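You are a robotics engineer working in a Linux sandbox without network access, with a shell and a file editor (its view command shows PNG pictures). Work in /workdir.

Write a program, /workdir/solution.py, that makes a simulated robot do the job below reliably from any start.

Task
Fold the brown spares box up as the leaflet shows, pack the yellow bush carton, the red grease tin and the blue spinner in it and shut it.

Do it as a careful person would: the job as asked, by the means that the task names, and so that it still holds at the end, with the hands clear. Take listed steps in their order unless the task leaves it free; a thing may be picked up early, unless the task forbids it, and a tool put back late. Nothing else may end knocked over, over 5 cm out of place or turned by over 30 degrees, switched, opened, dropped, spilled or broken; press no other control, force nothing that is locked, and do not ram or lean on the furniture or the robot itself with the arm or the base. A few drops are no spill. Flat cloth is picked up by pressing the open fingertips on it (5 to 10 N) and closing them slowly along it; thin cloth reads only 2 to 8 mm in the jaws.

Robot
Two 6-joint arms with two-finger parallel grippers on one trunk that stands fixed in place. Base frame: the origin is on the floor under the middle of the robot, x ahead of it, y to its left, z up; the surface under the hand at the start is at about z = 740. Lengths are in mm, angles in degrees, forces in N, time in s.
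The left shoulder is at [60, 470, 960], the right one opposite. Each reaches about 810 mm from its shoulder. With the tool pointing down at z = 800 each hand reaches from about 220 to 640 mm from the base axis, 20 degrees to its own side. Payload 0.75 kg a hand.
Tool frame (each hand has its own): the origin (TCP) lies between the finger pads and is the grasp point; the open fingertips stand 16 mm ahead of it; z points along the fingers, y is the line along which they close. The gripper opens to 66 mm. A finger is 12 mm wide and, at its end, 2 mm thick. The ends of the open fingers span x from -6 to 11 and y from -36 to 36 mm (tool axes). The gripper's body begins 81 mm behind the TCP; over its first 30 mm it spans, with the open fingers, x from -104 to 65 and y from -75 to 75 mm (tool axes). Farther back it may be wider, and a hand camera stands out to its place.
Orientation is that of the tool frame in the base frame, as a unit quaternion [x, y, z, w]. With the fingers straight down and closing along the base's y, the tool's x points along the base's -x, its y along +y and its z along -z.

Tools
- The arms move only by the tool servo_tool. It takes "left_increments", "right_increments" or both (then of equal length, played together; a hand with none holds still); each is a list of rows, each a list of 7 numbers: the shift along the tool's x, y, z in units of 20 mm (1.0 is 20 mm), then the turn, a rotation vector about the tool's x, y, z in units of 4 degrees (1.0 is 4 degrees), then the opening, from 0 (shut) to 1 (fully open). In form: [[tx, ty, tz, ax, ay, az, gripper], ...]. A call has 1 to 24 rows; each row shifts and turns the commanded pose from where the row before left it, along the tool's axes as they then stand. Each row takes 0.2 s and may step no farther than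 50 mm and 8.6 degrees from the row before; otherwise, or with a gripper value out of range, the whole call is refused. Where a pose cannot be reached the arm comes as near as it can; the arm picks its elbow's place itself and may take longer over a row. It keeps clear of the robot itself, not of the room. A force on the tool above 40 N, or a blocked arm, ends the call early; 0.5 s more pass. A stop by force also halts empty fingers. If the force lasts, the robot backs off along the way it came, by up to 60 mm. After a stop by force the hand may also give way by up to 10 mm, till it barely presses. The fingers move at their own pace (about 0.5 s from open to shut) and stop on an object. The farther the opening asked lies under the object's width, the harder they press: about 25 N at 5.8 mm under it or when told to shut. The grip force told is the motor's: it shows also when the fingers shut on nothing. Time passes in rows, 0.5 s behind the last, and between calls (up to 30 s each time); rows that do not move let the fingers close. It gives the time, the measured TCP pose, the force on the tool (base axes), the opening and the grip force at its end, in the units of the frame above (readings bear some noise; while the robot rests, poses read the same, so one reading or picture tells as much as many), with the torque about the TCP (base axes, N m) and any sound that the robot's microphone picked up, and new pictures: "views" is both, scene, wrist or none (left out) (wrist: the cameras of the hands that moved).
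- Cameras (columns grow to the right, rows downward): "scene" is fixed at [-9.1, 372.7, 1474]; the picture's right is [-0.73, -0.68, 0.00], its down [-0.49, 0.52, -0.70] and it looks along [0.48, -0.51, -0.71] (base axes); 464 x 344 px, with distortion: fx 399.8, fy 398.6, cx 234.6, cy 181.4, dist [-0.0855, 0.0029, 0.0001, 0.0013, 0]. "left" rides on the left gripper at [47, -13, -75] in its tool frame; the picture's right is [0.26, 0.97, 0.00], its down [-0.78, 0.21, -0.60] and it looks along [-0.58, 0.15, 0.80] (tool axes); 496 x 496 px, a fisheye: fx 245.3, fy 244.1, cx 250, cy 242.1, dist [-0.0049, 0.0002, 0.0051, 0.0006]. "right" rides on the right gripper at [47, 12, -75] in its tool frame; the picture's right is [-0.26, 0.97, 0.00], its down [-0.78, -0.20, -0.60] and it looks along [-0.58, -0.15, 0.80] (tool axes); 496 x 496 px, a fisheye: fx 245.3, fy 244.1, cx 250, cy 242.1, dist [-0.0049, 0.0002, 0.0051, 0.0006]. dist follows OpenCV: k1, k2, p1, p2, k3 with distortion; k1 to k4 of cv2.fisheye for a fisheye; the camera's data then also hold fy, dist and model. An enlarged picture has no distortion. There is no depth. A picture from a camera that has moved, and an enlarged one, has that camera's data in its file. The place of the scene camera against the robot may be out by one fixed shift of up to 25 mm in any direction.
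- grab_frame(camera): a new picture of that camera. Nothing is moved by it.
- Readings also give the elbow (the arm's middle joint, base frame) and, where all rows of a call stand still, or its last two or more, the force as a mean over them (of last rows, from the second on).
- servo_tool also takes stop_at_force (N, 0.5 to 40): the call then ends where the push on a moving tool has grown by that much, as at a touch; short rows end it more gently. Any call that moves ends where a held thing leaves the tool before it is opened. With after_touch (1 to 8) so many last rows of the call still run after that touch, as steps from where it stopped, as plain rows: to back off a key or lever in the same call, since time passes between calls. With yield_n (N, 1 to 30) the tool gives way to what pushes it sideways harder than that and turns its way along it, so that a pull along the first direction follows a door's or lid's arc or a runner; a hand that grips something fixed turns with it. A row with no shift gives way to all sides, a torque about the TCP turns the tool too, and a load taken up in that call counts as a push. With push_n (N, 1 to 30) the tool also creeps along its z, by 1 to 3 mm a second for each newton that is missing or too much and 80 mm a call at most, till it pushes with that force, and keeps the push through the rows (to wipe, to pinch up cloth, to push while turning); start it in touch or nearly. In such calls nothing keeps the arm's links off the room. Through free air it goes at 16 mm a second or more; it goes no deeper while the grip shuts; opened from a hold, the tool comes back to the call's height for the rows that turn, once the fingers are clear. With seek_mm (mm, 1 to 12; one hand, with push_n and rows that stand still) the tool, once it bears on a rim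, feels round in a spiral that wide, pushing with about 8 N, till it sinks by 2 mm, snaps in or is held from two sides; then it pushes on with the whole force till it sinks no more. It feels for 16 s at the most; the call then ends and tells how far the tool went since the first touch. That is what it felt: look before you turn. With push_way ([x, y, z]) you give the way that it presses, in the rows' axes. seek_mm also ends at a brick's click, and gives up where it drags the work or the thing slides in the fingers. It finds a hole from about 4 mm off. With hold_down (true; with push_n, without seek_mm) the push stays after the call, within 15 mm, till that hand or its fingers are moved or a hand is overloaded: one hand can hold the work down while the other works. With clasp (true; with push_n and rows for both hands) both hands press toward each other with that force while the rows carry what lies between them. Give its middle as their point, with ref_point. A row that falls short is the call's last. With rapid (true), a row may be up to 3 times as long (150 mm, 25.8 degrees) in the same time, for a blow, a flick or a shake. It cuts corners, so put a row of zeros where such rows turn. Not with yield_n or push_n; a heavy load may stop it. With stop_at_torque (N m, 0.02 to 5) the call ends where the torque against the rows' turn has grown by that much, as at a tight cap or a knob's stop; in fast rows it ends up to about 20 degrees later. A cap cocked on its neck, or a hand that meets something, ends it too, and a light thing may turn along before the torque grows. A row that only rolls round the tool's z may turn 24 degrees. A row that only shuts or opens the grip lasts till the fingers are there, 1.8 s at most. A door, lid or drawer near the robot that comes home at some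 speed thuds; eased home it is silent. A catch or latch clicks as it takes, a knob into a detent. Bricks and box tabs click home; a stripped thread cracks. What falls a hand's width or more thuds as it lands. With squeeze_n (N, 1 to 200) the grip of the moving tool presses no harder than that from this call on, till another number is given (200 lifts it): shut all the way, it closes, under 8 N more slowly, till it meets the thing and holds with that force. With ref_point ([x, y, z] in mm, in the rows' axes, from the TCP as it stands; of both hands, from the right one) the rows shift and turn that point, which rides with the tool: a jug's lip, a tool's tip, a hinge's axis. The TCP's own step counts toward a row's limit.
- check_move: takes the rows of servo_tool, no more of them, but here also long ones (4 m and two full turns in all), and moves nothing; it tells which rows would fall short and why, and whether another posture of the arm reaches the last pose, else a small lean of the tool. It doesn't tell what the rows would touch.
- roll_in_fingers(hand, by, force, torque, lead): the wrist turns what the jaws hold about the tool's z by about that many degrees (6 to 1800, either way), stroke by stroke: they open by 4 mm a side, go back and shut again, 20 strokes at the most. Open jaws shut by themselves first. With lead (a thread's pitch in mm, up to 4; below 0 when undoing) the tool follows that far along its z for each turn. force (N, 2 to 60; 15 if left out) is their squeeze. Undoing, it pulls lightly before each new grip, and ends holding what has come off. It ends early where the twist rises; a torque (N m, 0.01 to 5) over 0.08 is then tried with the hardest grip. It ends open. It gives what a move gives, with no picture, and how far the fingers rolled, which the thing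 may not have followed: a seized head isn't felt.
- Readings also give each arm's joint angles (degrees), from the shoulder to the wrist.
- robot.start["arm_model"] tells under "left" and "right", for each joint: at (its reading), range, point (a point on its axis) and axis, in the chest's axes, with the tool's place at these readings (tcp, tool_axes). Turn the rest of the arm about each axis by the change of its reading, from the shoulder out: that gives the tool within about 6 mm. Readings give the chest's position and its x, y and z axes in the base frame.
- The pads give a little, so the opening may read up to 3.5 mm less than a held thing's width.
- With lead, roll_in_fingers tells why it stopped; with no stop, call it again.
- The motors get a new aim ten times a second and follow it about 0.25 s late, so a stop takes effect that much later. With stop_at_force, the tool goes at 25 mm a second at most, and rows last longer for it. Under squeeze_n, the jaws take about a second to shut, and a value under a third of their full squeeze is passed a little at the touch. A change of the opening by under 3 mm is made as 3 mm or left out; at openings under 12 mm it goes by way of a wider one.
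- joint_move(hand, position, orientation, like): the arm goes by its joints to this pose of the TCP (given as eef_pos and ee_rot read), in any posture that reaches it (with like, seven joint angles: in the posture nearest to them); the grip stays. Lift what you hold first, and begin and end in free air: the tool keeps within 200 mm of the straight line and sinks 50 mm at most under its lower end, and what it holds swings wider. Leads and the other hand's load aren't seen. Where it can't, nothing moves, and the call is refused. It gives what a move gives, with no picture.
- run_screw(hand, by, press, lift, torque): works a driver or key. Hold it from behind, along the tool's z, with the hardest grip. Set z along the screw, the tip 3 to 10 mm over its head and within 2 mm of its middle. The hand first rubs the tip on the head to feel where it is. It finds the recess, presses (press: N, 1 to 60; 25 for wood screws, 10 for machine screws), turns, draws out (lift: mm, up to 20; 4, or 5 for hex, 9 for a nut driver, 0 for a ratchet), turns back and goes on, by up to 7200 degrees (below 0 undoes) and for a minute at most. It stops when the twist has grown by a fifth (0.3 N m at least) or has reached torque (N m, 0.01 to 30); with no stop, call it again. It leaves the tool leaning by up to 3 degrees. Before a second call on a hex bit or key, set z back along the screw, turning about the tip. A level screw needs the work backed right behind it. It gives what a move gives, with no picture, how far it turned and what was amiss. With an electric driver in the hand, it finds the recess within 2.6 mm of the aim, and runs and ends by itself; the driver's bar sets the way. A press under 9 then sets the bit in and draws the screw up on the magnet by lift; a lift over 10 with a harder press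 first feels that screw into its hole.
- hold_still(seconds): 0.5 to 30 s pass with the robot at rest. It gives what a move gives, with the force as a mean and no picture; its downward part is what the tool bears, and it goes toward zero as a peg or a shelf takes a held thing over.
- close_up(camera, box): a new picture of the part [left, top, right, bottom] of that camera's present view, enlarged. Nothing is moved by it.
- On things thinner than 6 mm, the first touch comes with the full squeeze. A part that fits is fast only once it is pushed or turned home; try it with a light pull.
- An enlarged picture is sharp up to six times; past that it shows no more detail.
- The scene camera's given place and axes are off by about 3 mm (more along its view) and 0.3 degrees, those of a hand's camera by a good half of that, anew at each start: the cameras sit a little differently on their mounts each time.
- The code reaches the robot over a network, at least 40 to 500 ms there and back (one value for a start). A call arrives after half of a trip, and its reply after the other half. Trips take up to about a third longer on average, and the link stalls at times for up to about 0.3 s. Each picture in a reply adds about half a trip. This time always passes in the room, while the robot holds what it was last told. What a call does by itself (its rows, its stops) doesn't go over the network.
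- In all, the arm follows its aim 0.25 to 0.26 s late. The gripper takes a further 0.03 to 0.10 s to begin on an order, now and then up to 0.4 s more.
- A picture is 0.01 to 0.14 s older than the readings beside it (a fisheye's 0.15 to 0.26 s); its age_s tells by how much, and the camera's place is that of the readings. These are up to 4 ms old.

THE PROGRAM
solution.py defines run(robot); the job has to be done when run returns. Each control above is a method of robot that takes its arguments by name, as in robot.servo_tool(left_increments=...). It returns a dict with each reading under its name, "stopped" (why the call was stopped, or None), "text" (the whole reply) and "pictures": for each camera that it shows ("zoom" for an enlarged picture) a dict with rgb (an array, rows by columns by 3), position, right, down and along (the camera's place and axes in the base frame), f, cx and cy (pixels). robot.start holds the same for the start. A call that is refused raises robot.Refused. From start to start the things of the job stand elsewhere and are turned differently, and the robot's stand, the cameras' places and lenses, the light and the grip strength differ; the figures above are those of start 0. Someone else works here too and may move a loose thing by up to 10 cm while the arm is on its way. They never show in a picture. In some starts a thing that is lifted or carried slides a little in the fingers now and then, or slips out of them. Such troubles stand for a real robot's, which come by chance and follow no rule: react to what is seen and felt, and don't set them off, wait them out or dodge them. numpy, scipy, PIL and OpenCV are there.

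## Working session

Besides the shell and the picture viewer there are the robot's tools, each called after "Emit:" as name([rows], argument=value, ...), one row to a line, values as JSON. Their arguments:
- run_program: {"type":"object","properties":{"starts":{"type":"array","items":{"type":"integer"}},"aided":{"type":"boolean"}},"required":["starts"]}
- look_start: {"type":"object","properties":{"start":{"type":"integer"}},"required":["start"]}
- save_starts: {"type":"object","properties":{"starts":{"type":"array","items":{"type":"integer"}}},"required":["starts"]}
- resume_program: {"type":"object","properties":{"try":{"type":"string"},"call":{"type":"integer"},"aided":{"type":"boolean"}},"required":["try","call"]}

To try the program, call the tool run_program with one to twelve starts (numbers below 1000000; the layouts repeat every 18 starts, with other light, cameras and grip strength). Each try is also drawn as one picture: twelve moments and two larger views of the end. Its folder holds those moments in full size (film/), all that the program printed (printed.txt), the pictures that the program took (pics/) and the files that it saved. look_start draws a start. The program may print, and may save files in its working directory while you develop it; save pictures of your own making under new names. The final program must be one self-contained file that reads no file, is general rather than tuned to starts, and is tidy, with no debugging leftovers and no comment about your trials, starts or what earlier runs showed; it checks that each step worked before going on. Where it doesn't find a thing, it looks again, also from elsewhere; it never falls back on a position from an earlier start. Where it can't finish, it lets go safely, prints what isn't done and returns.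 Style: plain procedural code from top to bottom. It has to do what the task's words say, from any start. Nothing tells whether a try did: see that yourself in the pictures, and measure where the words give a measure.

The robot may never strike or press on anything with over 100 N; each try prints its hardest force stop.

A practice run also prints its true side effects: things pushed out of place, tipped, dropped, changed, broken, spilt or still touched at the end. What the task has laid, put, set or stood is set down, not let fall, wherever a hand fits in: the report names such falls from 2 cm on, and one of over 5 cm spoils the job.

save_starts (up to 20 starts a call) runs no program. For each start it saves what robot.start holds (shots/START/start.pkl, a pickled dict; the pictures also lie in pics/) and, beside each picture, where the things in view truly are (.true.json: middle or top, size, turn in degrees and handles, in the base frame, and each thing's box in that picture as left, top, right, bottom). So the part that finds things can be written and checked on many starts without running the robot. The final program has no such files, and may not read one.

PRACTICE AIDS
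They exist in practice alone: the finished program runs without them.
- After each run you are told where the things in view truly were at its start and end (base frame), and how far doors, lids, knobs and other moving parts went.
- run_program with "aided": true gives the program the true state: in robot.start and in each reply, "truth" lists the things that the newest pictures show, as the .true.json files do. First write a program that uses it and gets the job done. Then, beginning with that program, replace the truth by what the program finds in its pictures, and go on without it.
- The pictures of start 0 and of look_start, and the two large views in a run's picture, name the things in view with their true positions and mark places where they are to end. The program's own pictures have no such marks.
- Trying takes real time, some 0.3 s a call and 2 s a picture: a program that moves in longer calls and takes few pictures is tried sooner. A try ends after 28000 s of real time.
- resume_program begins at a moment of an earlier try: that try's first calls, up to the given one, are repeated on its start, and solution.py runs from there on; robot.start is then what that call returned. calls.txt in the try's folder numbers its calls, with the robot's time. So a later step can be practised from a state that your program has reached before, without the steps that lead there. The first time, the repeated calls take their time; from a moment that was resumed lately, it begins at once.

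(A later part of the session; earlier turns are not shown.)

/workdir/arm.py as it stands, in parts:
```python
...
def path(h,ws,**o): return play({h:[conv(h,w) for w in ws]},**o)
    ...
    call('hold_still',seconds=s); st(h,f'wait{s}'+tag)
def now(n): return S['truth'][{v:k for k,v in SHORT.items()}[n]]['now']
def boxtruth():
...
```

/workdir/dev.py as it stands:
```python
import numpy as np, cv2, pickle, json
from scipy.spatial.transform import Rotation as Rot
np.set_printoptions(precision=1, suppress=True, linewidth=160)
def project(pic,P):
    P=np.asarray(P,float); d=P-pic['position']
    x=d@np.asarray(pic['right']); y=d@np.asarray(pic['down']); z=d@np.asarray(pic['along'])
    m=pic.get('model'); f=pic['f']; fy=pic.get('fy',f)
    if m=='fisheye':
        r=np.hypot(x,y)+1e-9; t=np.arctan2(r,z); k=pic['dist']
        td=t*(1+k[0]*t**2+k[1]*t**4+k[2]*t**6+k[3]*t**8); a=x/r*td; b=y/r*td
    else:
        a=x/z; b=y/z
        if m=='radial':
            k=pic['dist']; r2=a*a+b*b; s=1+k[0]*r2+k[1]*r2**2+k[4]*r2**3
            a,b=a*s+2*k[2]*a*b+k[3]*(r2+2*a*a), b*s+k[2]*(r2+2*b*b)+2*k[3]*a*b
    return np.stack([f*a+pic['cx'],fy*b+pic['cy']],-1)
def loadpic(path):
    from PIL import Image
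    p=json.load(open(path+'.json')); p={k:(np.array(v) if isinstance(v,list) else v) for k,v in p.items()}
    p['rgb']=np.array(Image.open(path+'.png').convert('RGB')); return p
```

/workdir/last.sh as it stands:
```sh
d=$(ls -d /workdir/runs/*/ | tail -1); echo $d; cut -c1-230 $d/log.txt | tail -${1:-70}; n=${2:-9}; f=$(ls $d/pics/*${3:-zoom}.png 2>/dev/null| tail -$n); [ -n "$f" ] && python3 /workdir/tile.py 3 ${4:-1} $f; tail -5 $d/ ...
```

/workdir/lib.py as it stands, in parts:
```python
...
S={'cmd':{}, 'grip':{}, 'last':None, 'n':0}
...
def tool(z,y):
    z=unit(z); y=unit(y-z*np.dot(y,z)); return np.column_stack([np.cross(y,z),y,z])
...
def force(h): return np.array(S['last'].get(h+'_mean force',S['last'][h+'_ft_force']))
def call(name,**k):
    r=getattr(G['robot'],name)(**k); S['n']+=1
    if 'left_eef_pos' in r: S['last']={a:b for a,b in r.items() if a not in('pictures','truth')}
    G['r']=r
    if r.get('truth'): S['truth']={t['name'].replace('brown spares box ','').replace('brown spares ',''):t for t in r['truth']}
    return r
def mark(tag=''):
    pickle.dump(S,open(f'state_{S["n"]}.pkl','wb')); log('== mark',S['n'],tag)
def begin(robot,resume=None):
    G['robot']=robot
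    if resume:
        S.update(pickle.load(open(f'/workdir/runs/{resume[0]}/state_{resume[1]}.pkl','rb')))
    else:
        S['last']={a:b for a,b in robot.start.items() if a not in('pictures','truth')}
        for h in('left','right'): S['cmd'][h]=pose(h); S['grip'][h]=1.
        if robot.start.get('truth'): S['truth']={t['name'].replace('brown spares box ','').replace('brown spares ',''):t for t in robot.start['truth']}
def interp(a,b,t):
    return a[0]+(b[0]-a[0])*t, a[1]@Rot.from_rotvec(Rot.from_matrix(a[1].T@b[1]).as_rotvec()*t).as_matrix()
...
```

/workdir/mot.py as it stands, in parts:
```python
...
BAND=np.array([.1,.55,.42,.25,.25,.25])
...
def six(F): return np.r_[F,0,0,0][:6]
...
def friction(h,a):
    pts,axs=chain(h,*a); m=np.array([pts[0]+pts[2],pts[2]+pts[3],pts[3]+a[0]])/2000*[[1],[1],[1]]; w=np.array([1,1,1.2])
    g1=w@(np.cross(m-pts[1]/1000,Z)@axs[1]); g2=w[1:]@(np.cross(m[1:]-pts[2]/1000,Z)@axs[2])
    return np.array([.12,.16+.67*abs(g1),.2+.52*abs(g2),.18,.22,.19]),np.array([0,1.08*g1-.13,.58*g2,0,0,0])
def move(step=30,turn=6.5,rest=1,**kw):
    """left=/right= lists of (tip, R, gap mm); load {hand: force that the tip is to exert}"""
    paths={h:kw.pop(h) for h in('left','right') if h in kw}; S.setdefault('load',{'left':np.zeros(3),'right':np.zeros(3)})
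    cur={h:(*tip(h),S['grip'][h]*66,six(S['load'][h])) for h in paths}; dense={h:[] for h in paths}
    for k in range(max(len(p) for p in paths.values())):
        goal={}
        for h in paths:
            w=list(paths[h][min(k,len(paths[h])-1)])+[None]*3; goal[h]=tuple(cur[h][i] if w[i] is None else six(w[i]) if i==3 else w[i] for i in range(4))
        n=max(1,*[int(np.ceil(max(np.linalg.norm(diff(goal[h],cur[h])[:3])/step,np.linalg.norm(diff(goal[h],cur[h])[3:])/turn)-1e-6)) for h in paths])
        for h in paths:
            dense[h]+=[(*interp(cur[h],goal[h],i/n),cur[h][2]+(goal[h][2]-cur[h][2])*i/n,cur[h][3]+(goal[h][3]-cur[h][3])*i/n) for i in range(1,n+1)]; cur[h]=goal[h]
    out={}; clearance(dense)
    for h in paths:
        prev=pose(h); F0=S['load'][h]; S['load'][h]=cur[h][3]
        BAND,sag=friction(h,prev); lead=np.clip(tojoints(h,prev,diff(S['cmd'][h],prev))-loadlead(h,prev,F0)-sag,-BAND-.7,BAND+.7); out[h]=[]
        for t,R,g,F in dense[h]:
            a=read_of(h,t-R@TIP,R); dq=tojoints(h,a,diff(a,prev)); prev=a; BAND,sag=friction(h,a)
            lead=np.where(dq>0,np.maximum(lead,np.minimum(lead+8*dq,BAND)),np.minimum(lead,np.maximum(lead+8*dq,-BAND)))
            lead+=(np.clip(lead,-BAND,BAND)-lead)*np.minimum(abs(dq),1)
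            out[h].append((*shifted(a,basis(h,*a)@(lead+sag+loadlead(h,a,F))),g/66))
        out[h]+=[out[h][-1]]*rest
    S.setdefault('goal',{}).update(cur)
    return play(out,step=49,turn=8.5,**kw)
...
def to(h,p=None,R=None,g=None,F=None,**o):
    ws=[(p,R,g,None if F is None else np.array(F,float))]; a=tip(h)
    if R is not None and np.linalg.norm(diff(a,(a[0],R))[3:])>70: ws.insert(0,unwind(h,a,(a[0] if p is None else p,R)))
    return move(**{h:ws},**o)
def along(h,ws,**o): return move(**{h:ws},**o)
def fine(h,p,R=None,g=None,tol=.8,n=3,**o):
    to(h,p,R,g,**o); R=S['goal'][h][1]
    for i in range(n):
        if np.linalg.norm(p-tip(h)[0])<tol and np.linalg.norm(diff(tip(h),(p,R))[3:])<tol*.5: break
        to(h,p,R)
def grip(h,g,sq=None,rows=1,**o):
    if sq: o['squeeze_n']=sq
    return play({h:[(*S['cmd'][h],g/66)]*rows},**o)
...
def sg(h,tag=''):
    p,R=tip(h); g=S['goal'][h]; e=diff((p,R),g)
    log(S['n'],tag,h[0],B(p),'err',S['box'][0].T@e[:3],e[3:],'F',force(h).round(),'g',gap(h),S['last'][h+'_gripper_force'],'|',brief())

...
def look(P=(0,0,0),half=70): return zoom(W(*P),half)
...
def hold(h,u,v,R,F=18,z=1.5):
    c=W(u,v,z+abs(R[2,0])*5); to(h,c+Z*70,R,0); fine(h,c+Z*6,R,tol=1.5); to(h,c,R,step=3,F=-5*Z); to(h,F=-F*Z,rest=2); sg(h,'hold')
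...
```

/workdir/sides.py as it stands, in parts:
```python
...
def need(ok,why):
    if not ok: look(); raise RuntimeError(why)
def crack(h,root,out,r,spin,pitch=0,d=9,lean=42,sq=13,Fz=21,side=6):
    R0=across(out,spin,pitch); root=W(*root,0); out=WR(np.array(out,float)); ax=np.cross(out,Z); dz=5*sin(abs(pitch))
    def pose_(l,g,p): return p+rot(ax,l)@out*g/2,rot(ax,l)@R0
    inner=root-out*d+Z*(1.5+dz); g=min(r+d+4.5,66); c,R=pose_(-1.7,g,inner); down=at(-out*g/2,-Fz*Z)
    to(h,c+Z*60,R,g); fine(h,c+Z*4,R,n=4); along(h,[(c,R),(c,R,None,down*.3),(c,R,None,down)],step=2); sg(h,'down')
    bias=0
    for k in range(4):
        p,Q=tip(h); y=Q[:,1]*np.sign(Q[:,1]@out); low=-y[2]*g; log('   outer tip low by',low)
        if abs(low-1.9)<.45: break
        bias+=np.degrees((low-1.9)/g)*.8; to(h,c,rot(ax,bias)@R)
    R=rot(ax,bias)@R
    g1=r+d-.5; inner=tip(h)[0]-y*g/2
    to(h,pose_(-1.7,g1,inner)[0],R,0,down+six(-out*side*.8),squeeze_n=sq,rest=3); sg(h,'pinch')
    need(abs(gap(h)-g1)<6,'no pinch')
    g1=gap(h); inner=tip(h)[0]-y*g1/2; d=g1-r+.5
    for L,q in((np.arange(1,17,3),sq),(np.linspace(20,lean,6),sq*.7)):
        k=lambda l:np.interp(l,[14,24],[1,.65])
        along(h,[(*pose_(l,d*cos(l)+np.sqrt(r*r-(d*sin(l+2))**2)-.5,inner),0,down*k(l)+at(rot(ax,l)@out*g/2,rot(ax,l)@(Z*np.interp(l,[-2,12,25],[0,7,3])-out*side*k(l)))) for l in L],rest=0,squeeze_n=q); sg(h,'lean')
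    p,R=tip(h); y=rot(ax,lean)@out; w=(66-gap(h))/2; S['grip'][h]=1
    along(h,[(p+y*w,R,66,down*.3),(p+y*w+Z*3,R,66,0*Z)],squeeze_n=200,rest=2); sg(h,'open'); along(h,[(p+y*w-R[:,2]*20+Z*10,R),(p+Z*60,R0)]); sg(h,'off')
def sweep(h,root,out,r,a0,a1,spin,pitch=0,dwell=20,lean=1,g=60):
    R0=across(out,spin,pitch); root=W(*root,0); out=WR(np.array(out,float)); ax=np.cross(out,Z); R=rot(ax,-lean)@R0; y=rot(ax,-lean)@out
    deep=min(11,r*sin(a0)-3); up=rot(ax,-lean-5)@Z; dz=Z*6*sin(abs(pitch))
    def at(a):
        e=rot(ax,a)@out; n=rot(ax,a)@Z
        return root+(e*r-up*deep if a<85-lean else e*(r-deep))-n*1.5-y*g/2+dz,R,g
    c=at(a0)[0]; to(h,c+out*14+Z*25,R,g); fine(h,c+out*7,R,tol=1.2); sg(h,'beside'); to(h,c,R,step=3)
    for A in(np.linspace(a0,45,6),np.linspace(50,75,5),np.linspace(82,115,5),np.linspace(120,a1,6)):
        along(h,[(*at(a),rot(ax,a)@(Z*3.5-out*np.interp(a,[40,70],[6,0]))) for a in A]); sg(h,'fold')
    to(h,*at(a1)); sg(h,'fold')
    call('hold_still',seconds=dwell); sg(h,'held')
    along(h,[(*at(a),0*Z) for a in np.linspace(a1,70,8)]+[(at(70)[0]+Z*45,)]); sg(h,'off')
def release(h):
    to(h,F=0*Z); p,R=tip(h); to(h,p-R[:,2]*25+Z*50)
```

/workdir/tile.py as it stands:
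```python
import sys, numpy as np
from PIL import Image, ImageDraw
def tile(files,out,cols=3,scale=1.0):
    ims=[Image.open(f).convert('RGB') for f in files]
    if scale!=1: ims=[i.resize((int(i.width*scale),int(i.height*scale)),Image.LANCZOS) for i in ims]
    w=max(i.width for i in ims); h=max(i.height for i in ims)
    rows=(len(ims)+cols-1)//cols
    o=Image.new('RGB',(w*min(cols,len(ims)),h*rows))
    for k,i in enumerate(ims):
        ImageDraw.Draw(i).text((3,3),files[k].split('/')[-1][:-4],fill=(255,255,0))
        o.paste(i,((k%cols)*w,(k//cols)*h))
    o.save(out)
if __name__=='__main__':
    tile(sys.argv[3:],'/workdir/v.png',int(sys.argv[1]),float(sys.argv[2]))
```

```bash
cd /workdir; ./last.sh 60
```

```text
/workdir/runs/041_start11/
(array([0.12, 0.94, 0.44, 0.18, 0.22, 0.19]), array([ 0.  , -1.39, -0.27,  0.  ,  0.  ,  0.  ]))
0 [ 37.3 -52.   10.6] dq [ 0.02  0.81 -0.05 -0.02  0.5   0.12] F [ 1.  1. -7.] box[-0. -0.  1.] y-1 t0 
0 [ 39.7 -50.9  13.6] dq [ 0.08  0.75 -0.61 -0.58  0.76  0.93] F [13. 12. -6.] box[-0. -0.  1.] y-1 t0 
0 [ 40.7 -48.7  26.7] dq [ 0.1  -1.27  0.83 -0.13 -0.41  0.2 ] F [-10. -10.   2.] box[-0. -0.  1.] y-1 t0 
0 [ 39.9 -50.   13.3] dq [ 0.12  0.82 -0.64 -0.5   0.55  0.48] F [13. 12. -6.] box[-0. -0.  1.] y-1 t0 
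8 [ 36.9 -51.5   3.5] dq [ 0.13 -0.36  0.61 -0.15  0.41  0.24] F [-0.  1.  4.] box[-0. -0.  0.] y-1 t0 
8 [ 36.8 -51.3   3.1] dq [ 0.16  0.11 -0.34 -0.43  1.54  0.61] F [6. 5. 8.] box[-0. -0.  0.] y-1 t0 
8 [ 36.3 -52.    3.6] dq [ 0.18 -0.6   1.09 -0.23  0.03  0.35] F [-8. -8.  5.] box[-0. -0.  0.] y-1 t0 
8 [ 36.3 -52.2   3.1] dq [ 0.08 -0.2   0.34 -0.14  0.98  0.42] F [5. 5. 8.] box[-0. -0.  0.] y-1 t0 
14 [ 36.2 -52.2   3.1] dq [ 0.08 -0.33  0.63 -0.03  0.62  0.14] F [ 1.  1. 12.] box[-0. -0.  0.] y-1 t0 
14 [ 36.5 -52.2   3.1] dq [ 0.02 -0.23  0.43  0.09  0.85  0.12] F [ 6.  6. 13.] box[-0. -0.  0.] y-1 t0 
14 [ 36.2 -52.1   3.2] dq [ 0.03 -0.44  0.89  0.25  0.31 -0.38] F [-5. -4.  9.] box[-0. -0.  0.] y-1 t0 
14 [ 36.5 -52.    2.9] dq [ 0.12 -0.07  0.07 -0.33  1.19  0.54] F [ 7.  6. 13.] box[-0. -0.  0.] y-1 t0 
20 [ 36.5 -52.1   2.9] dq [ 0.02 -0.18  0.38  0.1   0.87 -0.05] F [ 1.  1. 16.] box[-0. -0.  0.] y-1 t0 
20 [ 36.3 -51.9   2.9] dq [ 0.05 -0.07  0.12 -0.01  1.21  0.28] F [ 7.  7. 17.] box[-0. -0.  0.] y-1 t0 
20 [ 36.3 -52.2   3.1] dq [ 0.05 -0.6   1.25  0.2  -0.15 -0.31] F [-4. -4. 17.] box[-0. -0.  0.] y-1 t0 
20 [ 36.3 -52.3   3.2] dq [ 0.02 -0.14  0.2   0.02  1.23  0.06] F [ 6.  7. 17.] box[-0. -0.  0.] y-1 t0 
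```

```bash
cd /workdir; python3 - <<'E'
s=open('sides.py').read()
a=s.index("    g1=r+d-.5"); b=s.index("    need(abs(gap")
s=s[:a]+'''    g1=r+d-.5; inner=tip(h)[0]-y*g/2; c=pose_(-1.7,g1,inner)[0]
    to(h,c,R,None,down+six(-out*side*.8),rest=3); sg(h,'shift')
    down=down*(1+np.clip(21-force(h)[2],0,12)/Fz)
    along(h,[(c,R,None,down+six(-out*side*.8)),(c,R,None),(c,R,0)],squeeze_n=sq,rest=3); sg(h,'pinch')
'''+s[b:]
s=s.replace("[1,.65]","[1,.8]").replace("lean=42","lean=38").replace("np.arange(1,17,3),sq),(np.linspace(20,lean,6),sq*.7)","np.arange(1,8,3),sq),(np.arange(10,17,3),sq),(np.linspace(20,28,3),sq*.8),(np.linspace(31,lean,3),sq*.8)")
open('sides.py','w').write(s)
E
cat > solution.py <<'E'
import sys; sys.path.insert(0,'/workdir')
from sides import *
@guarded
def run(robot):
    begin(robot,('040_start11',159))
    to('right',W(0,-150,150)); release('left'); boxtruth()
    hold('left',-35,50,WR(rot(X,-30)@DOWN),12); mark()
    crack('right',(81.5,-55),X,50.8,90,pitch=22); mark(); need(now('sF')>10,'flat'); boxtruth()
    sweep('right',(81.5,-55),X,50.8,now('sF'),143,90,pitch=22); look(); mark()
E
```

```text
(no output)
```

Emit:
resume_program(try="040_start11", call=159, aided=true)

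```text
start 11: the program ran to its end; ended at 376 s after 13 calls; force stops 1, the hardest at 40 N; side effects: spares box is still touched; picture: runs/042_start11/film.png
truly, at the start (base frame, mm): brown spares box middle [402.0, -103.0, 749.0], turned -180.0 degrees; yellow bush carton middle [435.0, 186.0, 758.0], turned -17.0 degrees; brown spares box inside top [402.0, -105.0, 751.0], turned -180.0 degrees; red grease tin middle [329.0, 254.0, 755.0], turned -84.0 degrees; blue spinner middle [360.0, 171.0, 758.0], turned -111.0 degrees; brown spares box right side middle [295.0, -103.0, 749.0], turned to -0.0 degrees (shut 90.0, open 0.0); black work board middle [402.0, -150.0, 744.0], turned -90.0 degrees; brown spares box right front ear middle [295.0, 9.0, 749.0], turned to -0.0 degrees (shut 90.0, open 0.0); brown spares box front wall middle [402.0, 9.0, 749.0], turned to -0.0 degrees (shut 90.0, open 0.0); brown spares box right back ear middle [295.0, -215.0, 749.0], turned to 0.0 degrees (shut 90.0, open 0.0); brown spares box back wall middle [402.0, -216.0, 749.0], turned to -0.0 degrees (shut 90.0, open 0.0); brown spares box wall top middle [402.0, 38.0, 749.0], turned to 0.0 degrees (shut 90.0, open 0.0); brown spares box left side middle [509.0, -103.0, 749.0], turned to -0.0 degrees (shut 90.0, open 0.0); brown spares box inner wall middle [402.0, 66.0, 749.0], turned to 0.0 degrees (shut 90.0, open 0.0); brown spares box left front ear middle [509.0, 9.0, 749.0], turned to -0.0 degrees (shut 90.0, open 0.0); purple plug middle [493.0, 341.0, 746.0], turned 90.0 degrees
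truly, at the end (base frame, mm): brown spares box middle [395.0, -8.0, 749.0], turned 179.0 degrees; yellow bush carton middle [296.0, 446.0, 750.0], turned -90.0 degrees; brown spares box inside top [395.0, -10.0, 751.0], turned 179.0 degrees; red grease tin middle [299.0, 371.0, 750.0], turned -81.0 degrees; blue spinner middle [298.0, 288.0, 750.0], turned -110.0 degrees; brown spares box left back ear middle [500.0, -122.0, 749.0], turned to 0.0 degrees (shut 90.0, open 0.0); brown spares box left side middle [502.0, -10.0, 749.0], turned to 0.0 degrees (shut 90.0, open 0.0); brown spares box front wall middle [397.0, 104.0, 749.0], turned to 0.0 degrees (shut 90.0, open 0.0); brown spares box right side middle [312.0, -7.0, 775.0], turned to 86.9 degrees (shut 90.0, open 0.0); brown spares box right front ear middle [308.0, 105.0, 775.0], turned to -12.1 degrees (shut 90.0, open 0.0); brown spares box wall top middle [398.0, 133.0, 749.0], turned to -0.0 degrees (shut 90.0, open 0.0); brown spares box back wall middle [393.0, -120.0, 749.0], turned to 0.0 degrees (shut 90.0, open 0.0); brown spares box inner wall middle [398.0, 161.0, 750.0], turned to -0.0 degrees (shut 90.0, open 0.0); black work board middle [403.0, -150.0, 744.0], turned -90.0 degrees; brown spares box left front ear middle [504.0, 102.0, 749.0], turned to 0.0 degrees (shut 90.0, open 0.0); brown spares box left lid wing middle [488.0, -232.0, 749.0], turned to 0.0 degrees (shut 90.0, open 0.0)
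truly, parts that move: brown spares box right side turns from 90 (shut) to 0 (open) degrees: -0 at the start, -0 to 145.7 on the way, 86.9 at the end; brown spares box right front ear turns from 90 (shut) to 0 (open) degrees: -0 at the start, -26.6 to -0 on the way, -12.1 at the end; brown spares box front wall turns from 90 (shut) to 0 (open) degrees: -0 at the start, -0 to -0 on the way, 0 at the end; brown spares box right back ear turns from 90 (shut) to 0 (open) degrees: 0 at the start, -26.5 to 0 on the way, -12.1 at the end; brown spares box back wall turns from 90 (shut) to 0 (open) degrees: -0 at the start, -0 to -0 on the way, 0 at the end; brown spares box wall top turns from 90 (shut) to 0 (open) degrees: 0 at the start, 0 to 0 on the way, -0 at the end; brown spares box left side turns from 90 (shut) to 0 (open) degrees: -0 at the start, -0 to -0 on the way, 0 at the end; brown spares box inner wall turns from 90 (shut) to 0 (open) degrees: 0 at the start, 0 to 0 on the way, -0 at the end
```

```bash
cd /workdir; ./last.sh 60
```

```text
/workdir/runs/042_start11/
166 hold l [-35.7  50.8   2.6] err [-0.   0.1  0.1] [0. 0. 0.] F [ 0.  1. 19.] g 0.0 18.8 | box[-0. -0.  0.] y-1 t0 eNB=-12 eNF=-12 sN=87
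== mark 166 
170 down r [104.3 -55.7   2.1] err [-0.3 -0.7 -0.3] [-0.3  0.3 -0.1] F [ 2.  1. 29.] g 63.2 0.9 | box[-0. -0.  0.] y-1 t0 eNF=-12 sN=87
   outer tip low by 2.266225604699674
171 shift r [ 99.2 -58.1   2.7] err [-2.6 -2.5  0.4] [-0.5 -0.   1.2] F [14.  7. 11.] g 63.2 1.3 | box[-0. -0.  0.] y-1 t0 eNF=-12 sN=87
   >> 172 stopped in row 3 (right hand): the force on the tool passed its limit at 40 N (the readings are from after the stop); the commanded pose is now the measured one
EXC RuntimeError('fault') ['run:8', 'crack:18', 'along:50', 'move:40', 'play:61']
```

```bash
cd /workdir; python3 - <<'E'
s=open('mot.py').read()
s=s.replace("prev=a; BAND,sag=friction(h,a)\n","prev=a; BAND,sag=friction(h,a); BAND=BAND*np.interp(-F[2],[6,12],[1,0])\n")
s=s.replace("lead+=(np.clip(lead,-BAND,BAND)-lead)*np.minimum(abs(dq),1)","lead+=(np.clip(lead,-BAND,BAND)-lead)*(np.minimum(abs(dq),1) if F[2]>-6 else 1)")
open('mot.py','w').write(s)
s=open('sides.py').read()
a=s.index("    to(h,c,R,None,down+six"); b=s.index("    need(abs(gap")
s=s[:a]+'''    to(h,c,R,0,down+six(-out*side*.8),squeeze_n=sq,rest=4); sg(h,'pinch')
'''+s[b:]
s=s.replace("sq=13,Fz=21,side=6","sq=12,Fz=26,side=4")
open('sides.py','w').write(s)
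E
cat > solution.py <<'E'
import sys; sys.path.insert(0,'/workdir')
from sides import *
@guarded
def run(robot):
    begin(robot,('042_start11',166))
    crack('right',(81.5,-55),X,50.8,90,pitch=22); mark(); need(now('sF')>10,'flat'); boxtruth()
    sweep('right',(81.5,-55),X,50.8,now('sF'),143,90,pitch=22); look(); mark()
E
```

```text
(no output)
```

Emit:
resume_program(try="042_start11", call=166, aided=true)

```text
start 11: the program ran to its end; ended at 430 s after 23 calls; force stops 0; side effects: spares box is still touched; picture: runs/043_start11/film.png
truly, at the start (base frame, mm): brown spares box middle [402.0, -103.0, 749.0], turned -180.0 degrees; yellow bush carton middle [435.0, 186.0, 758.0], turned -17.0 degrees; brown spares box inside top [402.0, -105.0, 751.0], turned -180.0 degrees; red grease tin middle [329.0, 254.0, 755.0], turned -84.0 degrees; blue spinner middle [360.0, 171.0, 758.0], turned -111.0 degrees; brown spares box right side middle [295.0, -103.0, 749.0], turned to -0.0 degrees (shut 90.0, open 0.0); black work board middle [402.0, -150.0, 744.0], turned -90.0 degrees; brown spares box right front ear middle [295.0, 9.0, 749.0], turned to -0.0 degrees (shut 90.0, open 0.0); brown spares box front wall middle [402.0, 9.0, 749.0], turned to -0.0 degrees (shut 90.0, open 0.0); brown spares box right back ear middle [295.0, -215.0, 749.0], turned to 0.0 degrees (shut 90.0, open 0.0); brown spares box back wall middle [402.0, -216.0, 749.0], turned to -0.0 degrees (shut 90.0, open 0.0); brown spares box wall top middle [402.0, 38.0, 749.0], turned to 0.0 degrees (shut 90.0, open 0.0); brown spares box left side middle [509.0, -103.0, 749.0], turned to -0.0 degrees (shut 90.0, open 0.0); brown spares box inner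 wall middle [402.0, 66.0, 749.0], turned to 0.0 degrees (shut 90.0, open 0.0); brown spares box left front ear middle [509.0, 9.0, 749.0], turned to -0.0 degrees (shut 90.0, open 0.0); purple plug middle [493.0, 341.0, 746.0], turned 90.0 degrees
truly, at the end (base frame, mm): brown spares box middle [390.0, -12.0, 749.0], turned 176.0 degrees; yellow bush carton middle [296.0, 446.0, 750.0], turned -90.0 degrees; brown spares box inside top [390.0, -13.0, 751.0], turned 176.0 degrees; blue spinner middle [298.0, 288.0, 750.0], turned -110.0 degrees; brown spares box front wall middle [398.0, 101.0, 749.0], turned to 0.0 degrees (shut 90.0, open 0.0); brown spares box right side middle [307.0, -6.0, 775.0], turned to 86.8 degrees (shut 90.0, open 0.0); brown spares box right front ear middle [309.0, 106.0, 775.0], turned to -12.1 degrees (shut 90.0, open 0.0); brown spares box wall top middle [400.0, 129.0, 749.0], turned to -0.0 degrees (shut 90.0, open 0.0); brown spares box left side middle [475.0, -17.0, 775.0], turned to 82.0 degrees (shut 90.0, open 0.0); brown spares box left back ear middle [468.0, -129.0, 775.0], turned to -0.7 degrees (shut 90.0, open 0.0); brown spares box inner wall middle [402.0, 158.0, 749.0], turned to -0.0 degrees (shut 90.0, open 0.0); brown spares box left front ear middle [483.0, 95.0, 775.0], turned to -0.7 degrees (shut 90.0, open 0.0); brown spares box back wall middle [382.0, -124.0, 749.0], turned to 0.0 degrees (shut 90.0, open 0.0); black work board middle [403.0, -151.0, 744.0], turned -90.0 degrees; brown spares box right back ear middle [294.0, -116.0, 775.0], turned to -12.1 degrees (shut 90.0, open 0.0); brown spares box left lid wing middle [472.0, -240.0, 749.0], turned to 0.0 degrees (shut 90.0, open 0.0)
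truly, parts that move: brown spares box right side turns from 90 (shut) to 0 (open) degrees: -0 at the start, -0 to 86.9 on the way, 86.8 at the end; brown spares box right front ear turns from 90 (shut) to 0 (open) degrees: -0 at the start, -12.1 to -0 on the way, -12.1 at the end; brown spares box front wall turns from 90 (shut) to 0 (open) degrees: -0 at the start, -0 to -0 on the way, 0 at the end; brown spares box right back ear turns from 90 (shut) to 0 (open) degrees: 0 at the start, -12.1 to 0 on the way, -12.1 at the end; brown spares box back wall turns from 90 (shut) to 0 (open) degrees: -0 at the start, -0 to -0 on the way, 0 at the end; brown spares box wall top turns from 90 (shut) to 0 (open) degrees: 0 at the start, 0 to 0 on the way, -0 at the end; brown spares box left side turns from 90 (shut) to 0 (open) degrees: -0 at the start, -0 to 137.7 on the way, 82 at the end; brown spares box inner wall turns from 90 (shut) to 0 (open) degrees: 0 at the start, 0 to 0 on the way, -0 at the end
```

```bash
cd /workdir; ./last.sh 60
```

```text
/workdir/runs/043_start11/
170 down r [104.2 -55.7   2.3] err [-0.4 -0.7 -0.1] [-0.   0.3 -0.3] F [-8. -5. 23.] g 62.6 0.1 | box[-0. -0.  0.] y-1 t0 eNF=-12 sN=87
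   outer tip low by 2.2190849596684896
171 pinch r [101.9 -55.6   2.3] err [ 0.2 -0.1 -0.2] [-0.2  0.2 -0.1] F [14.  9. 20.] g 57.8 10.6 | box[-0. -0.  0.] y-1 t0 eNF=-12 sN=87
172 lean r [101.1 -55.8   6.5] err [-0.6 -0.3 -0.4] [-0.3  1.1 -0.2] F [20. 12. 14.] g 57.4 11.8 | box[-0. -0.  0.] y-1 t0 sF=10 eNF=-12 sN=87
173 lean r [ 99.6 -57.2  10.8] err [-1.1 -1.7 -0.4] [-1.3  1.1  0.9] F [21. 14. 13.] g 55.5 10.3 | box[-0. -1.  0.] y-1 t0 sF=20 eNF=-12 sN=87
174 lean r [ 96.4 -57.5  16.1] err [-1.7 -2.  -0.5] [-1.9  1.4  0.2] F [15. 13. 16.] g 54.6 7.9 | box[-1. -1.  0.] y-1 t0 sF=33 eNF=-12 sN=87
175 lean r [ 77.2 -54.    3.7] err [-17.9   1.4 -16.9] [-2.4  1.6  2.2] F [-4. -3. 12.] g 0.0 19.2 | box[-0. -1.  0.] y-1 t0 sF=12 eNB=-12 eNF=-12 sN=87
176 open r [101.6 -54.8  27.8] err [-1.6 -0.8  0.8] [-0.6  0.2  0.2] F [-1. -2. -3.] g 66.0 0.0 | box[-1. -1.  0.] y-1 t0 sF=12 eNF=-12 sN=87
177 off r [ 77.4 -52.9  65.4] err [0.3 1.1 1.7] [ 0.1  0.  -0.3] F [-12. -10.   1.] g 66.0 0.1 | box[-0. -1.  0.] y-1 t0 sF=12 eNB=-12 eNF=-12 sN=87
== mark 177 
180 beside r [106.9 -54.2   4.6] err [-0.7  0.8  0.3] [-0.3  0.3  0.1] F [10.  8. -6.] g 60.0 0.1 | box[ 0. -0.  0.] y-1 t0 sF=12 eNF=-12 sN=87
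182 fold r [ 83.8 -60.4  27.3] err [-3.8 -5.4 -2.4] [-1.2  1.6 -0. ] F [21.  9. -6.] g 61.2 2.8 | box[-5. -2.  0.] y-4 t0 sF=37 eNF=-12 sN=87
183 fold r [ 66.1 -59.5  42.9] err [ 0.8 -4.5 -0.6] [-0.7  0.8 -0.5] F [18. 10. -7.] g 60.6 1.3 | box[-5. -2.  0.] y-4 t0 sF=64 eNB=-12 eNF=-12 sN=87
184 fold r [ 37.3 -58.   47.3] err [ 2.6 -3.   5. ] [-0.1  0.6 -0.3] F [15.  8. -0.] g 60.6 1.2 | box[-5. -2.  0.] y-4 t0 sF=98 eNB=-12 eNF=-12 sN=87
185 fold r [ 17.9 -56.2  33.9] err [-0.2 -1.2  4.1] [-0.   0.2  0.2] F [10.  7.  2.] g 60.2 0.7 | box[-5. -2.  0.] y-4 t0 sF=131 eNB=-12 eNF=-12 sN=87
186 fold r [ 16.1 -55.8  31.3] err [-2.  -0.8  1.5] [-0.   0.6  0.1] F [ 2. -2.  9.] g 60.2 0.4 | box[-5. -2.  0.] y-4 t0 eFB=-1 eFF=-1 sF=135 eNB=-12 eNF=-12 sN=87
187 held r [ 15.2 -55.6  30.1] err [-2.9 -0.6  0.3] [-0.4  0.6  0.1] F [ 1. -2.  8.] g 60.1 0.3 | box[-5. -2.  0.] y-4 t0 eFB=-6 eFF=-6 sF=138 eNB=-12 eNF=-12 sN=87
188 off r [ 71.9 -54.8  88.8] err [2.4 0.2 1.7] [-0.1  0.1 -0.3] F [ 5.  3. -6.] g 60.0 0.0 | box[-5. -2.  0.] y-4 t0 sF=82 eNB=-12 eNF=-12 sN=87
== mark 189 
```

```bash
cd /workdir; python3 - <<'E'
s=open('sides.py').read()
a=s.index("    for L,q in("); b=s.index("def sweep")
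s=s[:a]+'''    k=lambda l:np.interp(l,[14,24],[1,.8])
    ws=[(*pose_(l,d*cos(l)+np.sqrt(r*r-(d*sin(l+2))**2)-.5,inner),0,down*k(l)+at(rot(ax,l)@out*g/2,rot(ax,l)@(Z*np.interp(l,[-2,12,25],[0,6,3])-out*side*k(l)))) for l in np.linspace(2,lean,11)]
    along(h,ws,rest=0,squeeze_n=sq); sg(h,'lean')
    p,R=ws[-1][:2]; y=rot(ax,lean)@out; w=(66-g1)/2+1; S['grip'][h]=1
    along(h,[(p+y*w,R,66,down*.3),(p+y*w+Z*3,R,66,0*Z),(p+y*w-R[:,2]*20+Z*10,R),(p+Z*60,R0)],squeeze_n=200); sg(h,'off')
'''+s[b:]
s=s.replace("lean=38","lean=42")
open('sides.py','w').write(s)
E
cat > ears.py <<'E'
from sides import *
def ear(h,su,sv,side,a0,a1,spin,dwell=20,rho=36,z=31):
    def at(a,s=side):
        up=np.array([su*cos(s),0,sin(s)]); n=np.array([-su*sin(s),0,cos(s)]); d=sv*Y*cos(a)+n*sin(a); m=n*cos(a)-sv*Y*sin(a)
        return W(su*81.5,sv*83.5)+WR(up*z+d*rho),WR(tool(-up,m*su*np.sign(spin)))
    c,R=at(a0); to(h,c+Z*60,R,30); fine(h,c+Z*30,R,tol=2); to(h,c,R,step=10); grip(h,0,sq=16,rows=5); sg(h,'grasp')
    s=min(side,86)
    along(h,[at(a,s) for a in np.linspace(a0,80,12)]); sg(h,'twist'); along(h,[at(a,s) for a in np.linspace(86,a1,9)]); sg(h,'twist')
    call('hold_still',seconds=dwell); sg(h,'held')
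    along(h,[at(a,s) for a in np.linspace(a1,88,8)]); grip(h,20,sq=200,rows=2); sg(h,'open'); to(h,at(88,s)[0]+Z*60); sg(h,'off')
E
cat > solution.py <<'E'
import sys; sys.path.insert(0,'/workdir')
from ears import *
@guarded
def run(robot):
    begin(robot,('043_start11',189))
    to('right',W(0,-200,150),WR(DOWN)); release('left'); to('left',W(0,200,150),WR(DOWN)); boxtruth()
    hold('right',0,-55,WR(rot(X,35)@DOWN),12); mark()
    ear('left',-1,1,now('sN'),now('eNF'),143,90); look(); mark(); boxtruth()
    ear('left',1,1,now('sF'),now('eFF'),143,-90); look(); mark()
E
```

```text
(no output)
```

Emit:
resume_program(try="043_start11", call=189, aided=true)

```text
start 11: the program ran to its end; ended at 452 s after 11 calls; force stops 0; side effects: spares box is still touched; picture: runs/044_start11/film.png
truly, at the start (base frame, mm): brown spares box middle [402.0, -103.0, 749.0], turned -180.0 degrees; yellow bush carton middle [435.0, 186.0, 758.0], turned -17.0 degrees; brown spares box inside top [402.0, -105.0, 751.0], turned -180.0 degrees; red grease tin middle [329.0, 254.0, 755.0], turned -84.0 degrees; blue spinner middle [360.0, 171.0, 758.0], turned -111.0 degrees; brown spares box right side middle [295.0, -103.0, 749.0], turned to -0.0 degrees (shut 90.0, open 0.0); black work board middle [402.0, -150.0, 744.0], turned -90.0 degrees; brown spares box right front ear middle [295.0, 9.0, 749.0], turned to -0.0 degrees (shut 90.0, open 0.0); brown spares box front wall middle [402.0, 9.0, 749.0], turned to -0.0 degrees (shut 90.0, open 0.0); brown spares box right back ear middle [295.0, -215.0, 749.0], turned to 0.0 degrees (shut 90.0, open 0.0); brown spares box back wall middle [402.0, -216.0, 749.0], turned to -0.0 degrees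 (shut 90.0, open 0.0); brown spares box wall top middle [402.0, 38.0, 749.0], turned to 0.0 degrees (shut 90.0, open 0.0); brown spares box left side middle [509.0, -103.0, 749.0], turned to -0.0 degrees (shut 90.0, open 0.0); brown spares box inner wall middle [402.0, 66.0, 749.0], turned to 0.0 degrees (shut 90.0, open 0.0); brown spares box left front ear middle [509.0, 9.0, 749.0], turned to -0.0 degrees (shut 90.0, open 0.0); purple plug middle [493.0, 341.0, 746.0], turned 90.0 degrees
truly, at the end (base frame, mm): brown spares box middle [390.0, -11.0, 749.0], turned 176.0 degrees; yellow bush carton middle [296.0, 446.0, 750.0], turned -90.0 degrees; brown spares box inside top [390.0, -13.0, 751.0], turned 176.0 degrees; red grease tin middle [299.0, 371.0, 750.0], turned -81.0 degrees; blue spinner middle [298.0, 288.0, 750.0], turned -110.0 degrees; brown spares box back wall middle [383.0, -123.0, 749.0], turned to 0.0 degrees (shut 90.0, open 0.0); black work board middle [403.0, -151.0, 744.0], turned -90.0 degrees; brown spares box left back ear middle [468.0, -129.0, 775.0], turned to -0.7 degrees (shut 90.0, open 0.0); brown spares box right back ear middle [294.0, -116.0, 775.0], turned to -12.1 degrees (shut 90.0, open 0.0); brown spares box left side middle [475.0, -17.0, 775.0], turned to 82.0 degrees (shut 90.0, open 0.0); brown spares box right side middle [308.0, -6.0, 775.0], turned to 86.8 degrees (shut 90.0, open 0.0); brown spares box lid middle [375.0, -230.0, 749.0], turned to -0.0 degrees (shut 90.0, open 0.0); brown spares box inner wall middle [402.0, 158.0, 749.0], turned to -0.0 degrees (shut 90.0, open 0.0); brown spares box front wall middle [398.0, 101.0, 749.0], turned to 0.0 degrees (shut 90.0, open 0.0); brown spares box wall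 top middle [400.0, 130.0, 749.0], turned to -0.0 degrees (shut 90.0, open 0.0); brown spares box left lid wing middle [472.0, -240.0, 749.0], turned to 0.0 degrees (shut 90.0, open 0.0)
truly, parts that move: brown spares box right side turns from 90 (shut) to 0 (open) degrees: -0 at the start, -0 to 86.9 on the way, 86.8 at the end; brown spares box right front ear turns from 90 (shut) to 0 (open) degrees: -0 at the start, -12.1 to -0 on the way, -12.1 at the end; brown spares box front wall turns from 90 (shut) to 0 (open) degrees: -0 at the start, -0 to -0 on the way, 0 at the end; brown spares box right back ear turns from 90 (shut) to 0 (open) degrees: 0 at the start, -12.1 to 0 on the way, -12.1 at the end; brown spares box back wall turns from 90 (shut) to 0 (open) degrees: -0 at the start, -0 to -0 on the way, 0 at the end; brown spares box wall top turns from 90 (shut) to 0 (open) degrees: 0 at the start, 0 to 0 on the way, -0 at the end; brown spares box left side turns from 90 (shut) to 0 (open) degrees: -0 at the start, -0 to 137.7 on the way, 82 at the end; brown spares box inner wall turns from 90 (shut) to 0 (open) degrees: 0 at the start, 0 to 0 on the way, -0 at the end
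```

```bash
cd /workdir; ./last.sh 60
```

```text
/workdir/runs/044_start11/
200 hold r [ -1.2 -55.9   2.5] err [ 0.1  0.2 -0. ] [-0.1 -0.  -0.3] F [2. 1. 7.] g 0.0 20.8 | box[-0.  1.  0.] y-4 t0 sF=82 eNB=-12 sN=87
== mark 200 
EXC KeyError('right front ear') ['run:8', 'now:80']
```

```bash
cd /workdir; python3 - <<'E'
s=open('lib.py').read()
s=s.replace("for t in r['truth']}\n    return r","for t in r['truth']}; S.setdefault('seen',{}).update(S['truth'])\n    return r")
s=s.replace("'rb')))\n    else","'rb'))); S.setdefault('seen',dict(S['truth']))\n    else")
open('lib.py','w').write(s)
s=open('arm.py').read()
s=s.replace("return S['truth'][{v:k","return S['seen'][{v:k")
open('arm.py','w').write(s)
E
cat > solution.py <<'E'
import sys; sys.path.insert(0,'/workdir')
from ears import *
@guarded
def run(robot):
    begin(robot,('044_start11',200))
    ear('left',-1,1,now('sN'),-12,143,90); look(); mark(); boxtruth()
    ear('left',1,1,now('sF'),-1,143,-90); look(); mark()
E
```

```text
(no output)
```

Emit:
resume_program(try="044_start11", call=200, aided=true)

```text
start 11: the program ran to its end; ended at 529 s after 20 calls; force stops 0; side effects: spares box is still touched; spares box left front ear is still touched; picture: runs/045_start11/film.png
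truly, at the start (base frame, mm): brown spares box middle [402.0, -103.0, 749.0], turned -180.0 degrees; yellow bush carton middle [435.0, 186.0, 758.0], turned -17.0 degrees; brown spares box inside top [402.0, -105.0, 751.0], turned -180.0 degrees; red grease tin middle [329.0, 254.0, 755.0], turned -84.0 degrees; blue spinner middle [360.0, 171.0, 758.0], turned -111.0 degrees; brown spares box right side middle [295.0, -103.0, 749.0], turned to -0.0 degrees (shut 90.0, open 0.0); black work board middle [402.0, -150.0, 744.0], turned -90.0 degrees; brown spares box right front ear middle [295.0, 9.0, 749.0], turned to -0.0 degrees (shut 90.0, open 0.0); brown spares box front wall middle [402.0, 9.0, 749.0], turned to -0.0 degrees (shut 90.0, open 0.0); brown spares box right back ear middle [295.0, -215.0, 749.0], turned to 0.0 degrees (shut 90.0, open 0.0); brown spares box back wall middle [402.0, -216.0, 749.0], turned to -0.0 degrees (shut 90.0, open 0.0); brown spares box wall top middle [402.0, 38.0, 749.0], turned to 0.0 degrees (shut 90.0, open 0.0); brown spares box left side middle [509.0, -103.0, 749.0], turned to -0.0 degrees (shut 90.0, open 0.0); brown spares box inner wall middle [402.0, 66.0, 749.0], turned to 0.0 degrees (shut 90.0, open 0.0); brown spares box left front ear middle [509.0, 9.0, 749.0], turned to -0.0 degrees (shut 90.0, open 0.0); purple plug middle [493.0, 341.0, 746.0], turned 90.0 degrees
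truly, at the end (base frame, mm): brown spares box middle [387.0, -10.0, 751.0], turned 178.0 degrees; yellow bush carton middle [296.0, 446.0, 750.0], turned -90.0 degrees; brown spares box inside top [387.0, -12.0, 752.0], turned 178.0 degrees; red grease tin middle [299.0, 371.0, 750.0], turned -81.0 degrees; blue spinner middle [298.0, 288.0, 750.0], turned -110.0 degrees; brown spares box left front ear middle [453.0, 53.0, 781.0], turned to 125.1 degrees (shut 90.0, open 0.0); brown spares box back wall middle [382.0, -123.0, 749.0], turned to 0.8 degrees (shut 90.0, open 0.0); brown spares box left side middle [474.0, -15.0, 776.0], turned to 79.4 degrees (shut 90.0, open 0.0); black work board middle [402.0, -151.0, 744.0], turned -90.0 degrees; brown spares box front wall middle [392.0, 102.0, 752.0], turned to 0.0 degrees (shut 90.0, open 0.0); brown spares box left back ear middle [469.0, -126.0, 774.0], turned to -0.7 degrees (shut 90.0, open 0.0); brown spares box right back ear middle [293.0, -118.0, 774.0], turned to -12.0 degrees (shut 90.0, open 0.0); brown spares box wall top middle [394.0, 131.0, 753.0], turned to -0.0 degrees (shut 90.0, open 0.0); brown spares box right side middle [304.0, -7.0, 776.0], turned to 85.6 degrees (shut 90.0, open 0.0); brown spares box right front ear middle [337.0, 77.0, 780.0], turned to 85.3 degrees (shut 90.0, open 0.0); brown spares box inner wall middle [395.0, 159.0, 753.0], turned to -0.0 degrees (shut 90.0, open 0.0)
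truly, parts that move: brown spares box right side turns from 90 (shut) to 0 (open) degrees: -0 at the start, -0 to 86.8 on the way, 85.6 at the end; brown spares box right front ear turns from 90 (shut) to 0 (open) degrees: -0 at the start, -12.8 to 142.8 on the way, 85.3 at the end; brown spares box front wall turns from 90 (shut) to 0 (open) degrees: -0 at the start, -0 to -0 on the way, 0 at the end; brown spares box right back ear turns from 90 (shut) to 0 (open) degrees: 0 at the start, -12.1 to 0 on the way, -12 at the end; brown spares box back wall turns from 90 (shut) to 0 (open) degrees: -0 at the start, -0 to 1 on the way, 0.8 at the end; brown spares box wall top turns from 90 (shut) to 0 (open) degrees: 0 at the start, 0 to 0 on the way, -0 at the end; brown spares box left side turns from 90 (shut) to 0 (open) degrees: -0 at the start, -0 to 82.2 on the way, 79.4 at the end; brown spares box inner wall turns from 90 (shut) to 0 (open) degrees: 0 at the start, 0 to 0 on the way, -0 at the end
```

```bash
cd /workdir; ./last.sh 60
```

```text
/workdir/runs/045_start11/
204 grasp l [-90.5 119.8  30.2] err [ 0.2  1.1 -0.4] [0.2 0.1 0.2] F [ 0. -1.  4.] g 2.2 16.4 | box[-0.  1.  0.] y-4 t0 sF=82 eNB=-12 eNF=-13 sN=86
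205 twist l [-47.8  91.5  33.8] err [0.5 1.7 0.4] [0.1 0.  0.6] F [-6. 10.  0.] g 2.2 16.0 | box[-0.  1.  1.] y-4 t0 sF=82 eNB=-12 eNF=78 sN=85
   !! hands 4 low 115 platform-x 999
206 twist l [-61.3  55.9  32.7] err [0.8 1.1 0.2] [ 0.3 -0.   0.4] F [-7. 12.  2.] g 2.2 16.0 | box[-0.  1.  0.] y-4 t0 sF=82 eNB=-12 eNF=142 sN=85
207 held l [-61.1  55.4  32.4] err [ 0.9  0.7 -0.1] [0.4 0.1 0.1] F [-3.  5.  3.] g 2.1 15.3 | box[ 0. -0.  0.] y-4 t0 sF=82 eNB=-12 eNF=143 sN=86
   !! hands 4 low 115 platform-x 999
209 open l [-46.2  85.7  33.6] err [1.5 1.  0.2] [0.  0.  0.4] F [ 2. -2.  0.] g 20.1 0.0 | box[ 0. -0.  0.] y-4 t0 sF=82 eNB=-12 eNF=85 sN=86
210 off l [-48.5  84.4  94.9] err [-0.7 -0.3  1.4] [ 0.1 -0.2 -0. ] F [ 2. -2. -7.] g 20.1 0.1 | box[ 0. -0.  0.] y-4 t0 sF=82 eNB=-12 eNF=85 sN=86
== mark 211 
218 grasp l [ 85.4 122.1  25.6] err [-1.1  2.6 -5. ] [0.3 0.7 0.3] F [-10.   9.   1.] g 2.2 15.3 | box[-1.  1.  1.] y-3 t0 sF=82 eNB=-12 eNF=85 sN=86
219 twist l [49.1 89.6 34.4] err [-1.6 -0.2 -1.3] [ 0.2  0.4 -0.6] F [-16.  14.   1.] g 2.2 16.0 | box[-1. -0.  2.] y-4 t1 bk=1 eFF=78 sF=80 eNB=-12 eNF=85 sN=86
   >> 220 left hand out of reach, approached as far as the arm can: row 15 (row 15: joint 2 at its end (1 is at the shoulder); short by 4.0 mm and 4.0 degrees)
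EXC RuntimeError('fault') ['run:7', 'ear:8', 'along:50', 'move:40', 'play:61']
```

```bash
cd /workdir; cat > ears.py <<'E'
from sides import *
def nearer(h,p,R,deg):
    """R leaned by deg toward the shoulder"""
    return rot(np.cross(Z,SHOULDER[h]-p),deg)@R
def ear(h,su,sv,side,a0,a1,spin,dwell=20,rho=36,z=31):
    def at(a,s):
        up=np.array([su*cos(s),0,sin(s)]); n=np.array([-su*sin(s),0,cos(s)]); d=sv*Y*cos(a)+n*sin(a); m=n*cos(a)-sv*Y*sin(a)
        p=W(su*81.5,sv*83.5)+WR(up*z+d*rho); R=WR(tool(-up,m*su*np.sign(spin)))
        return p,nearer(h,p,R,3) if su>0 else R
    s=87.5; c,R=at(a0,side)[0],at(a0,s)[1]; to(h,c+Z*60,R,30); fine(h,c+Z*30,R,tol=2); fine(h,c,R,step=10,n=1); grip(h,0,sq=16,rows=5); sg(h,'grasp')
    along(h,[at(a,s) for a in np.linspace(a0,80,12)]); sg(h,'twist'); along(h,[at(a,s) for a in np.linspace(86,a1,9)]); sg(h,'twist')
    call('hold_still',seconds=dwell); sg(h,'held')
    along(h,[at(a,s) for a in np.linspace(a1,88,8)]); grip(h,20,sq=200,rows=2); to(h,at(88,s)[0]+Z*60); sg(h,'off')
E
cat > front.py <<'E'
from ears import *
def lift(h,v0,r,sv,lean,spin,a1=36,P=6,L=3.5):
    out=WR(sv*Y); ax=np.cross(out,Z); root=W(0,v0); R=rot(ax,-lean)@WR(rot(Z,spin)@DOWN)
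    c=root+out*(r+2)-Z*.2
    to(h,c+out*8+Z*50,R,0); fine(h,c+out*8+Z*3,R); to(h,c+out*7,R,step=2); sg(h,'down'); to(h,c,R,step=2); sg(h,'touch')
    to(h,c,R,F=-out*P,rest=2); sg(h,'push')
    for A in((1,2,4,6),(9,12,15,18),np.linspace(22,a1,5)):
        along(h,[(root+rot(ax,a)@(c-root),R,0,rot(ax,a)@(-out*np.interp(a,[10,30],[P,P*.6])+Z*np.interp(a,[0,15,25],[0,L,L*.4]))) for a in A],rest=0); sg(h,'lift')
    return root,out,ax,R
E
cat > solution.py <<'E'
import sys; sys.path.insert(0,'/workdir')
from front import *
@guarded
def run(robot):
    begin(robot,('045_start11',211))
    ear('left',1,1,now('sF'),-1,143,-90); look(); boxtruth(); mark()
    lift('left',86.5,107.3,1,30,0); look(); mark()
E
```

```text
(no output)
```

Emit:
resume_program(try="045_start11", call=211, aided=true)

```text
start 11: the program ran to its end; ended at 580 s after 27 calls; force stops 0; side effects: spares box is still touched; picture: runs/046_start11/film.png
truly, at the start (base frame, mm): brown spares box middle [402.0, -103.0, 749.0], turned -180.0 degrees; yellow bush carton middle [435.0, 186.0, 758.0], turned -17.0 degrees; brown spares box inside top [402.0, -105.0, 751.0], turned -180.0 degrees; red grease tin middle [329.0, 254.0, 755.0], turned -84.0 degrees; blue spinner middle [360.0, 171.0, 758.0], turned -111.0 degrees; brown spares box right side middle [295.0, -103.0, 749.0], turned to -0.0 degrees (shut 90.0, open 0.0); black work board middle [402.0, -150.0, 744.0], turned -90.0 degrees; brown spares box right front ear middle [295.0, 9.0, 749.0], turned to -0.0 degrees (shut 90.0, open 0.0); brown spares box front wall middle [402.0, 9.0, 749.0], turned to -0.0 degrees (shut 90.0, open 0.0); brown spares box right back ear middle [295.0, -215.0,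 749.0], turned to 0.0 degrees (shut 90.0, open 0.0); brown spares box back wall middle [402.0, -216.0, 749.0], turned to -0.0 degrees (shut 90.0, open 0.0); brown spares box wall top middle [402.0, 38.0, 749.0], turned to 0.0 degrees (shut 90.0, open 0.0); brown spares box left side middle [509.0, -103.0, 749.0], turned to -0.0 degrees (shut 90.0, open 0.0); brown spares box inner wall middle [402.0, 66.0, 749.0], turned to 0.0 degrees (shut 90.0, open 0.0); brown spares box left front ear middle [509.0, 9.0, 749.0], turned to -0.0 degrees (shut 90.0, open 0.0); purple plug middle [493.0, 341.0, 746.0], turned 90.0 degrees
truly, at the end (base frame, mm): brown spares box middle [390.0, -12.0, 749.0], turned 176.0 degrees; yellow bush carton middle [296.0, 446.0, 750.0], turned -90.0 degrees; brown spares box inside top [390.0, -14.0, 751.0], turned 176.0 degrees; red grease tin middle [299.0, 371.0, 750.0], turned -81.0 degrees; blue spinner middle [298.0, 288.0, 750.0], turned -110.0 degrees; brown spares box back wall middle [382.0, -124.0, 749.0], turned to 0.0 degrees (shut 90.0, open 0.0); black work board middle [402.0, -151.0, 744.0], turned -90.0 degrees; brown spares box inner wall middle [401.0, 157.0, 750.0], turned to 0.0 degrees (shut 90.0, open 0.0); brown spares box wall top middle [399.0, 129.0, 750.0], turned to -0.0 degrees (shut 90.0, open 0.0); brown spares box left back ear middle [468.0, -129.0, 775.0], turned to -0.7 degrees (shut 90.0, open 0.0); brown spares box front wall middle [397.0, 100.0, 749.0], turned to 0.1 degrees (shut 90.0, open 0.0); brown spares box right back ear middle [293.0, -117.0, 774.0], turned to -12.0 degrees (shut 90.0, open 0.0); brown spares box left side middle [475.0, -17.0, 775.0], turned to 82.2 degrees (shut 90.0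, open 0.0); brown spares box right side middle [306.0, -6.0, 775.0], turned to 85.6 degrees (shut 90.0, open 0.0); brown spares box right front ear middle [341.0, 77.0, 777.0], turned to 85.3 degrees (shut 90.0, open 0.0); brown spares box left front ear middle [451.0, 70.0, 779.0], turned to 85.0 degrees (shut 90.0, open 0.0)
truly, parts that move: brown spares box right side turns from 90 (shut) to 0 (open) degrees: -0 at the start, -0 to 86.8 on the way, 85.6 at the end; brown spares box right front ear turns from 90 (shut) to 0 (open) degrees: -0 at the start, -12.8 to 142.8 on the way, 85.3 at the end; brown spares box front wall turns from 90 (shut) to 0 (open) degrees: -0 at the start, -0 to 0.1 on the way, 0.1 at the end; brown spares box right back ear turns from 90 (shut) to 0 (open) degrees: 0 at the start, -12.1 to 0 on the way, -12 at the end; brown spares box back wall turns from 90 (shut) to 0 (open) degrees: -0 at the start, -0 to 0.1 on the way, 0 at the end; brown spares box wall top turns from 90 (shut) to 0 (open) degrees: 0 at the start, 0 to 0 on the way, -0 at the end; brown spares box left side turns from 90 (shut) to 0 (open) degrees: -0 at the start, -0 to 90.3 on the way, 82.2 at the end; brown spares box inner wall turns from 90 (shut) to 0 (open) degrees: 0 at the start, 0 to 0 on the way, 0 at the end
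```

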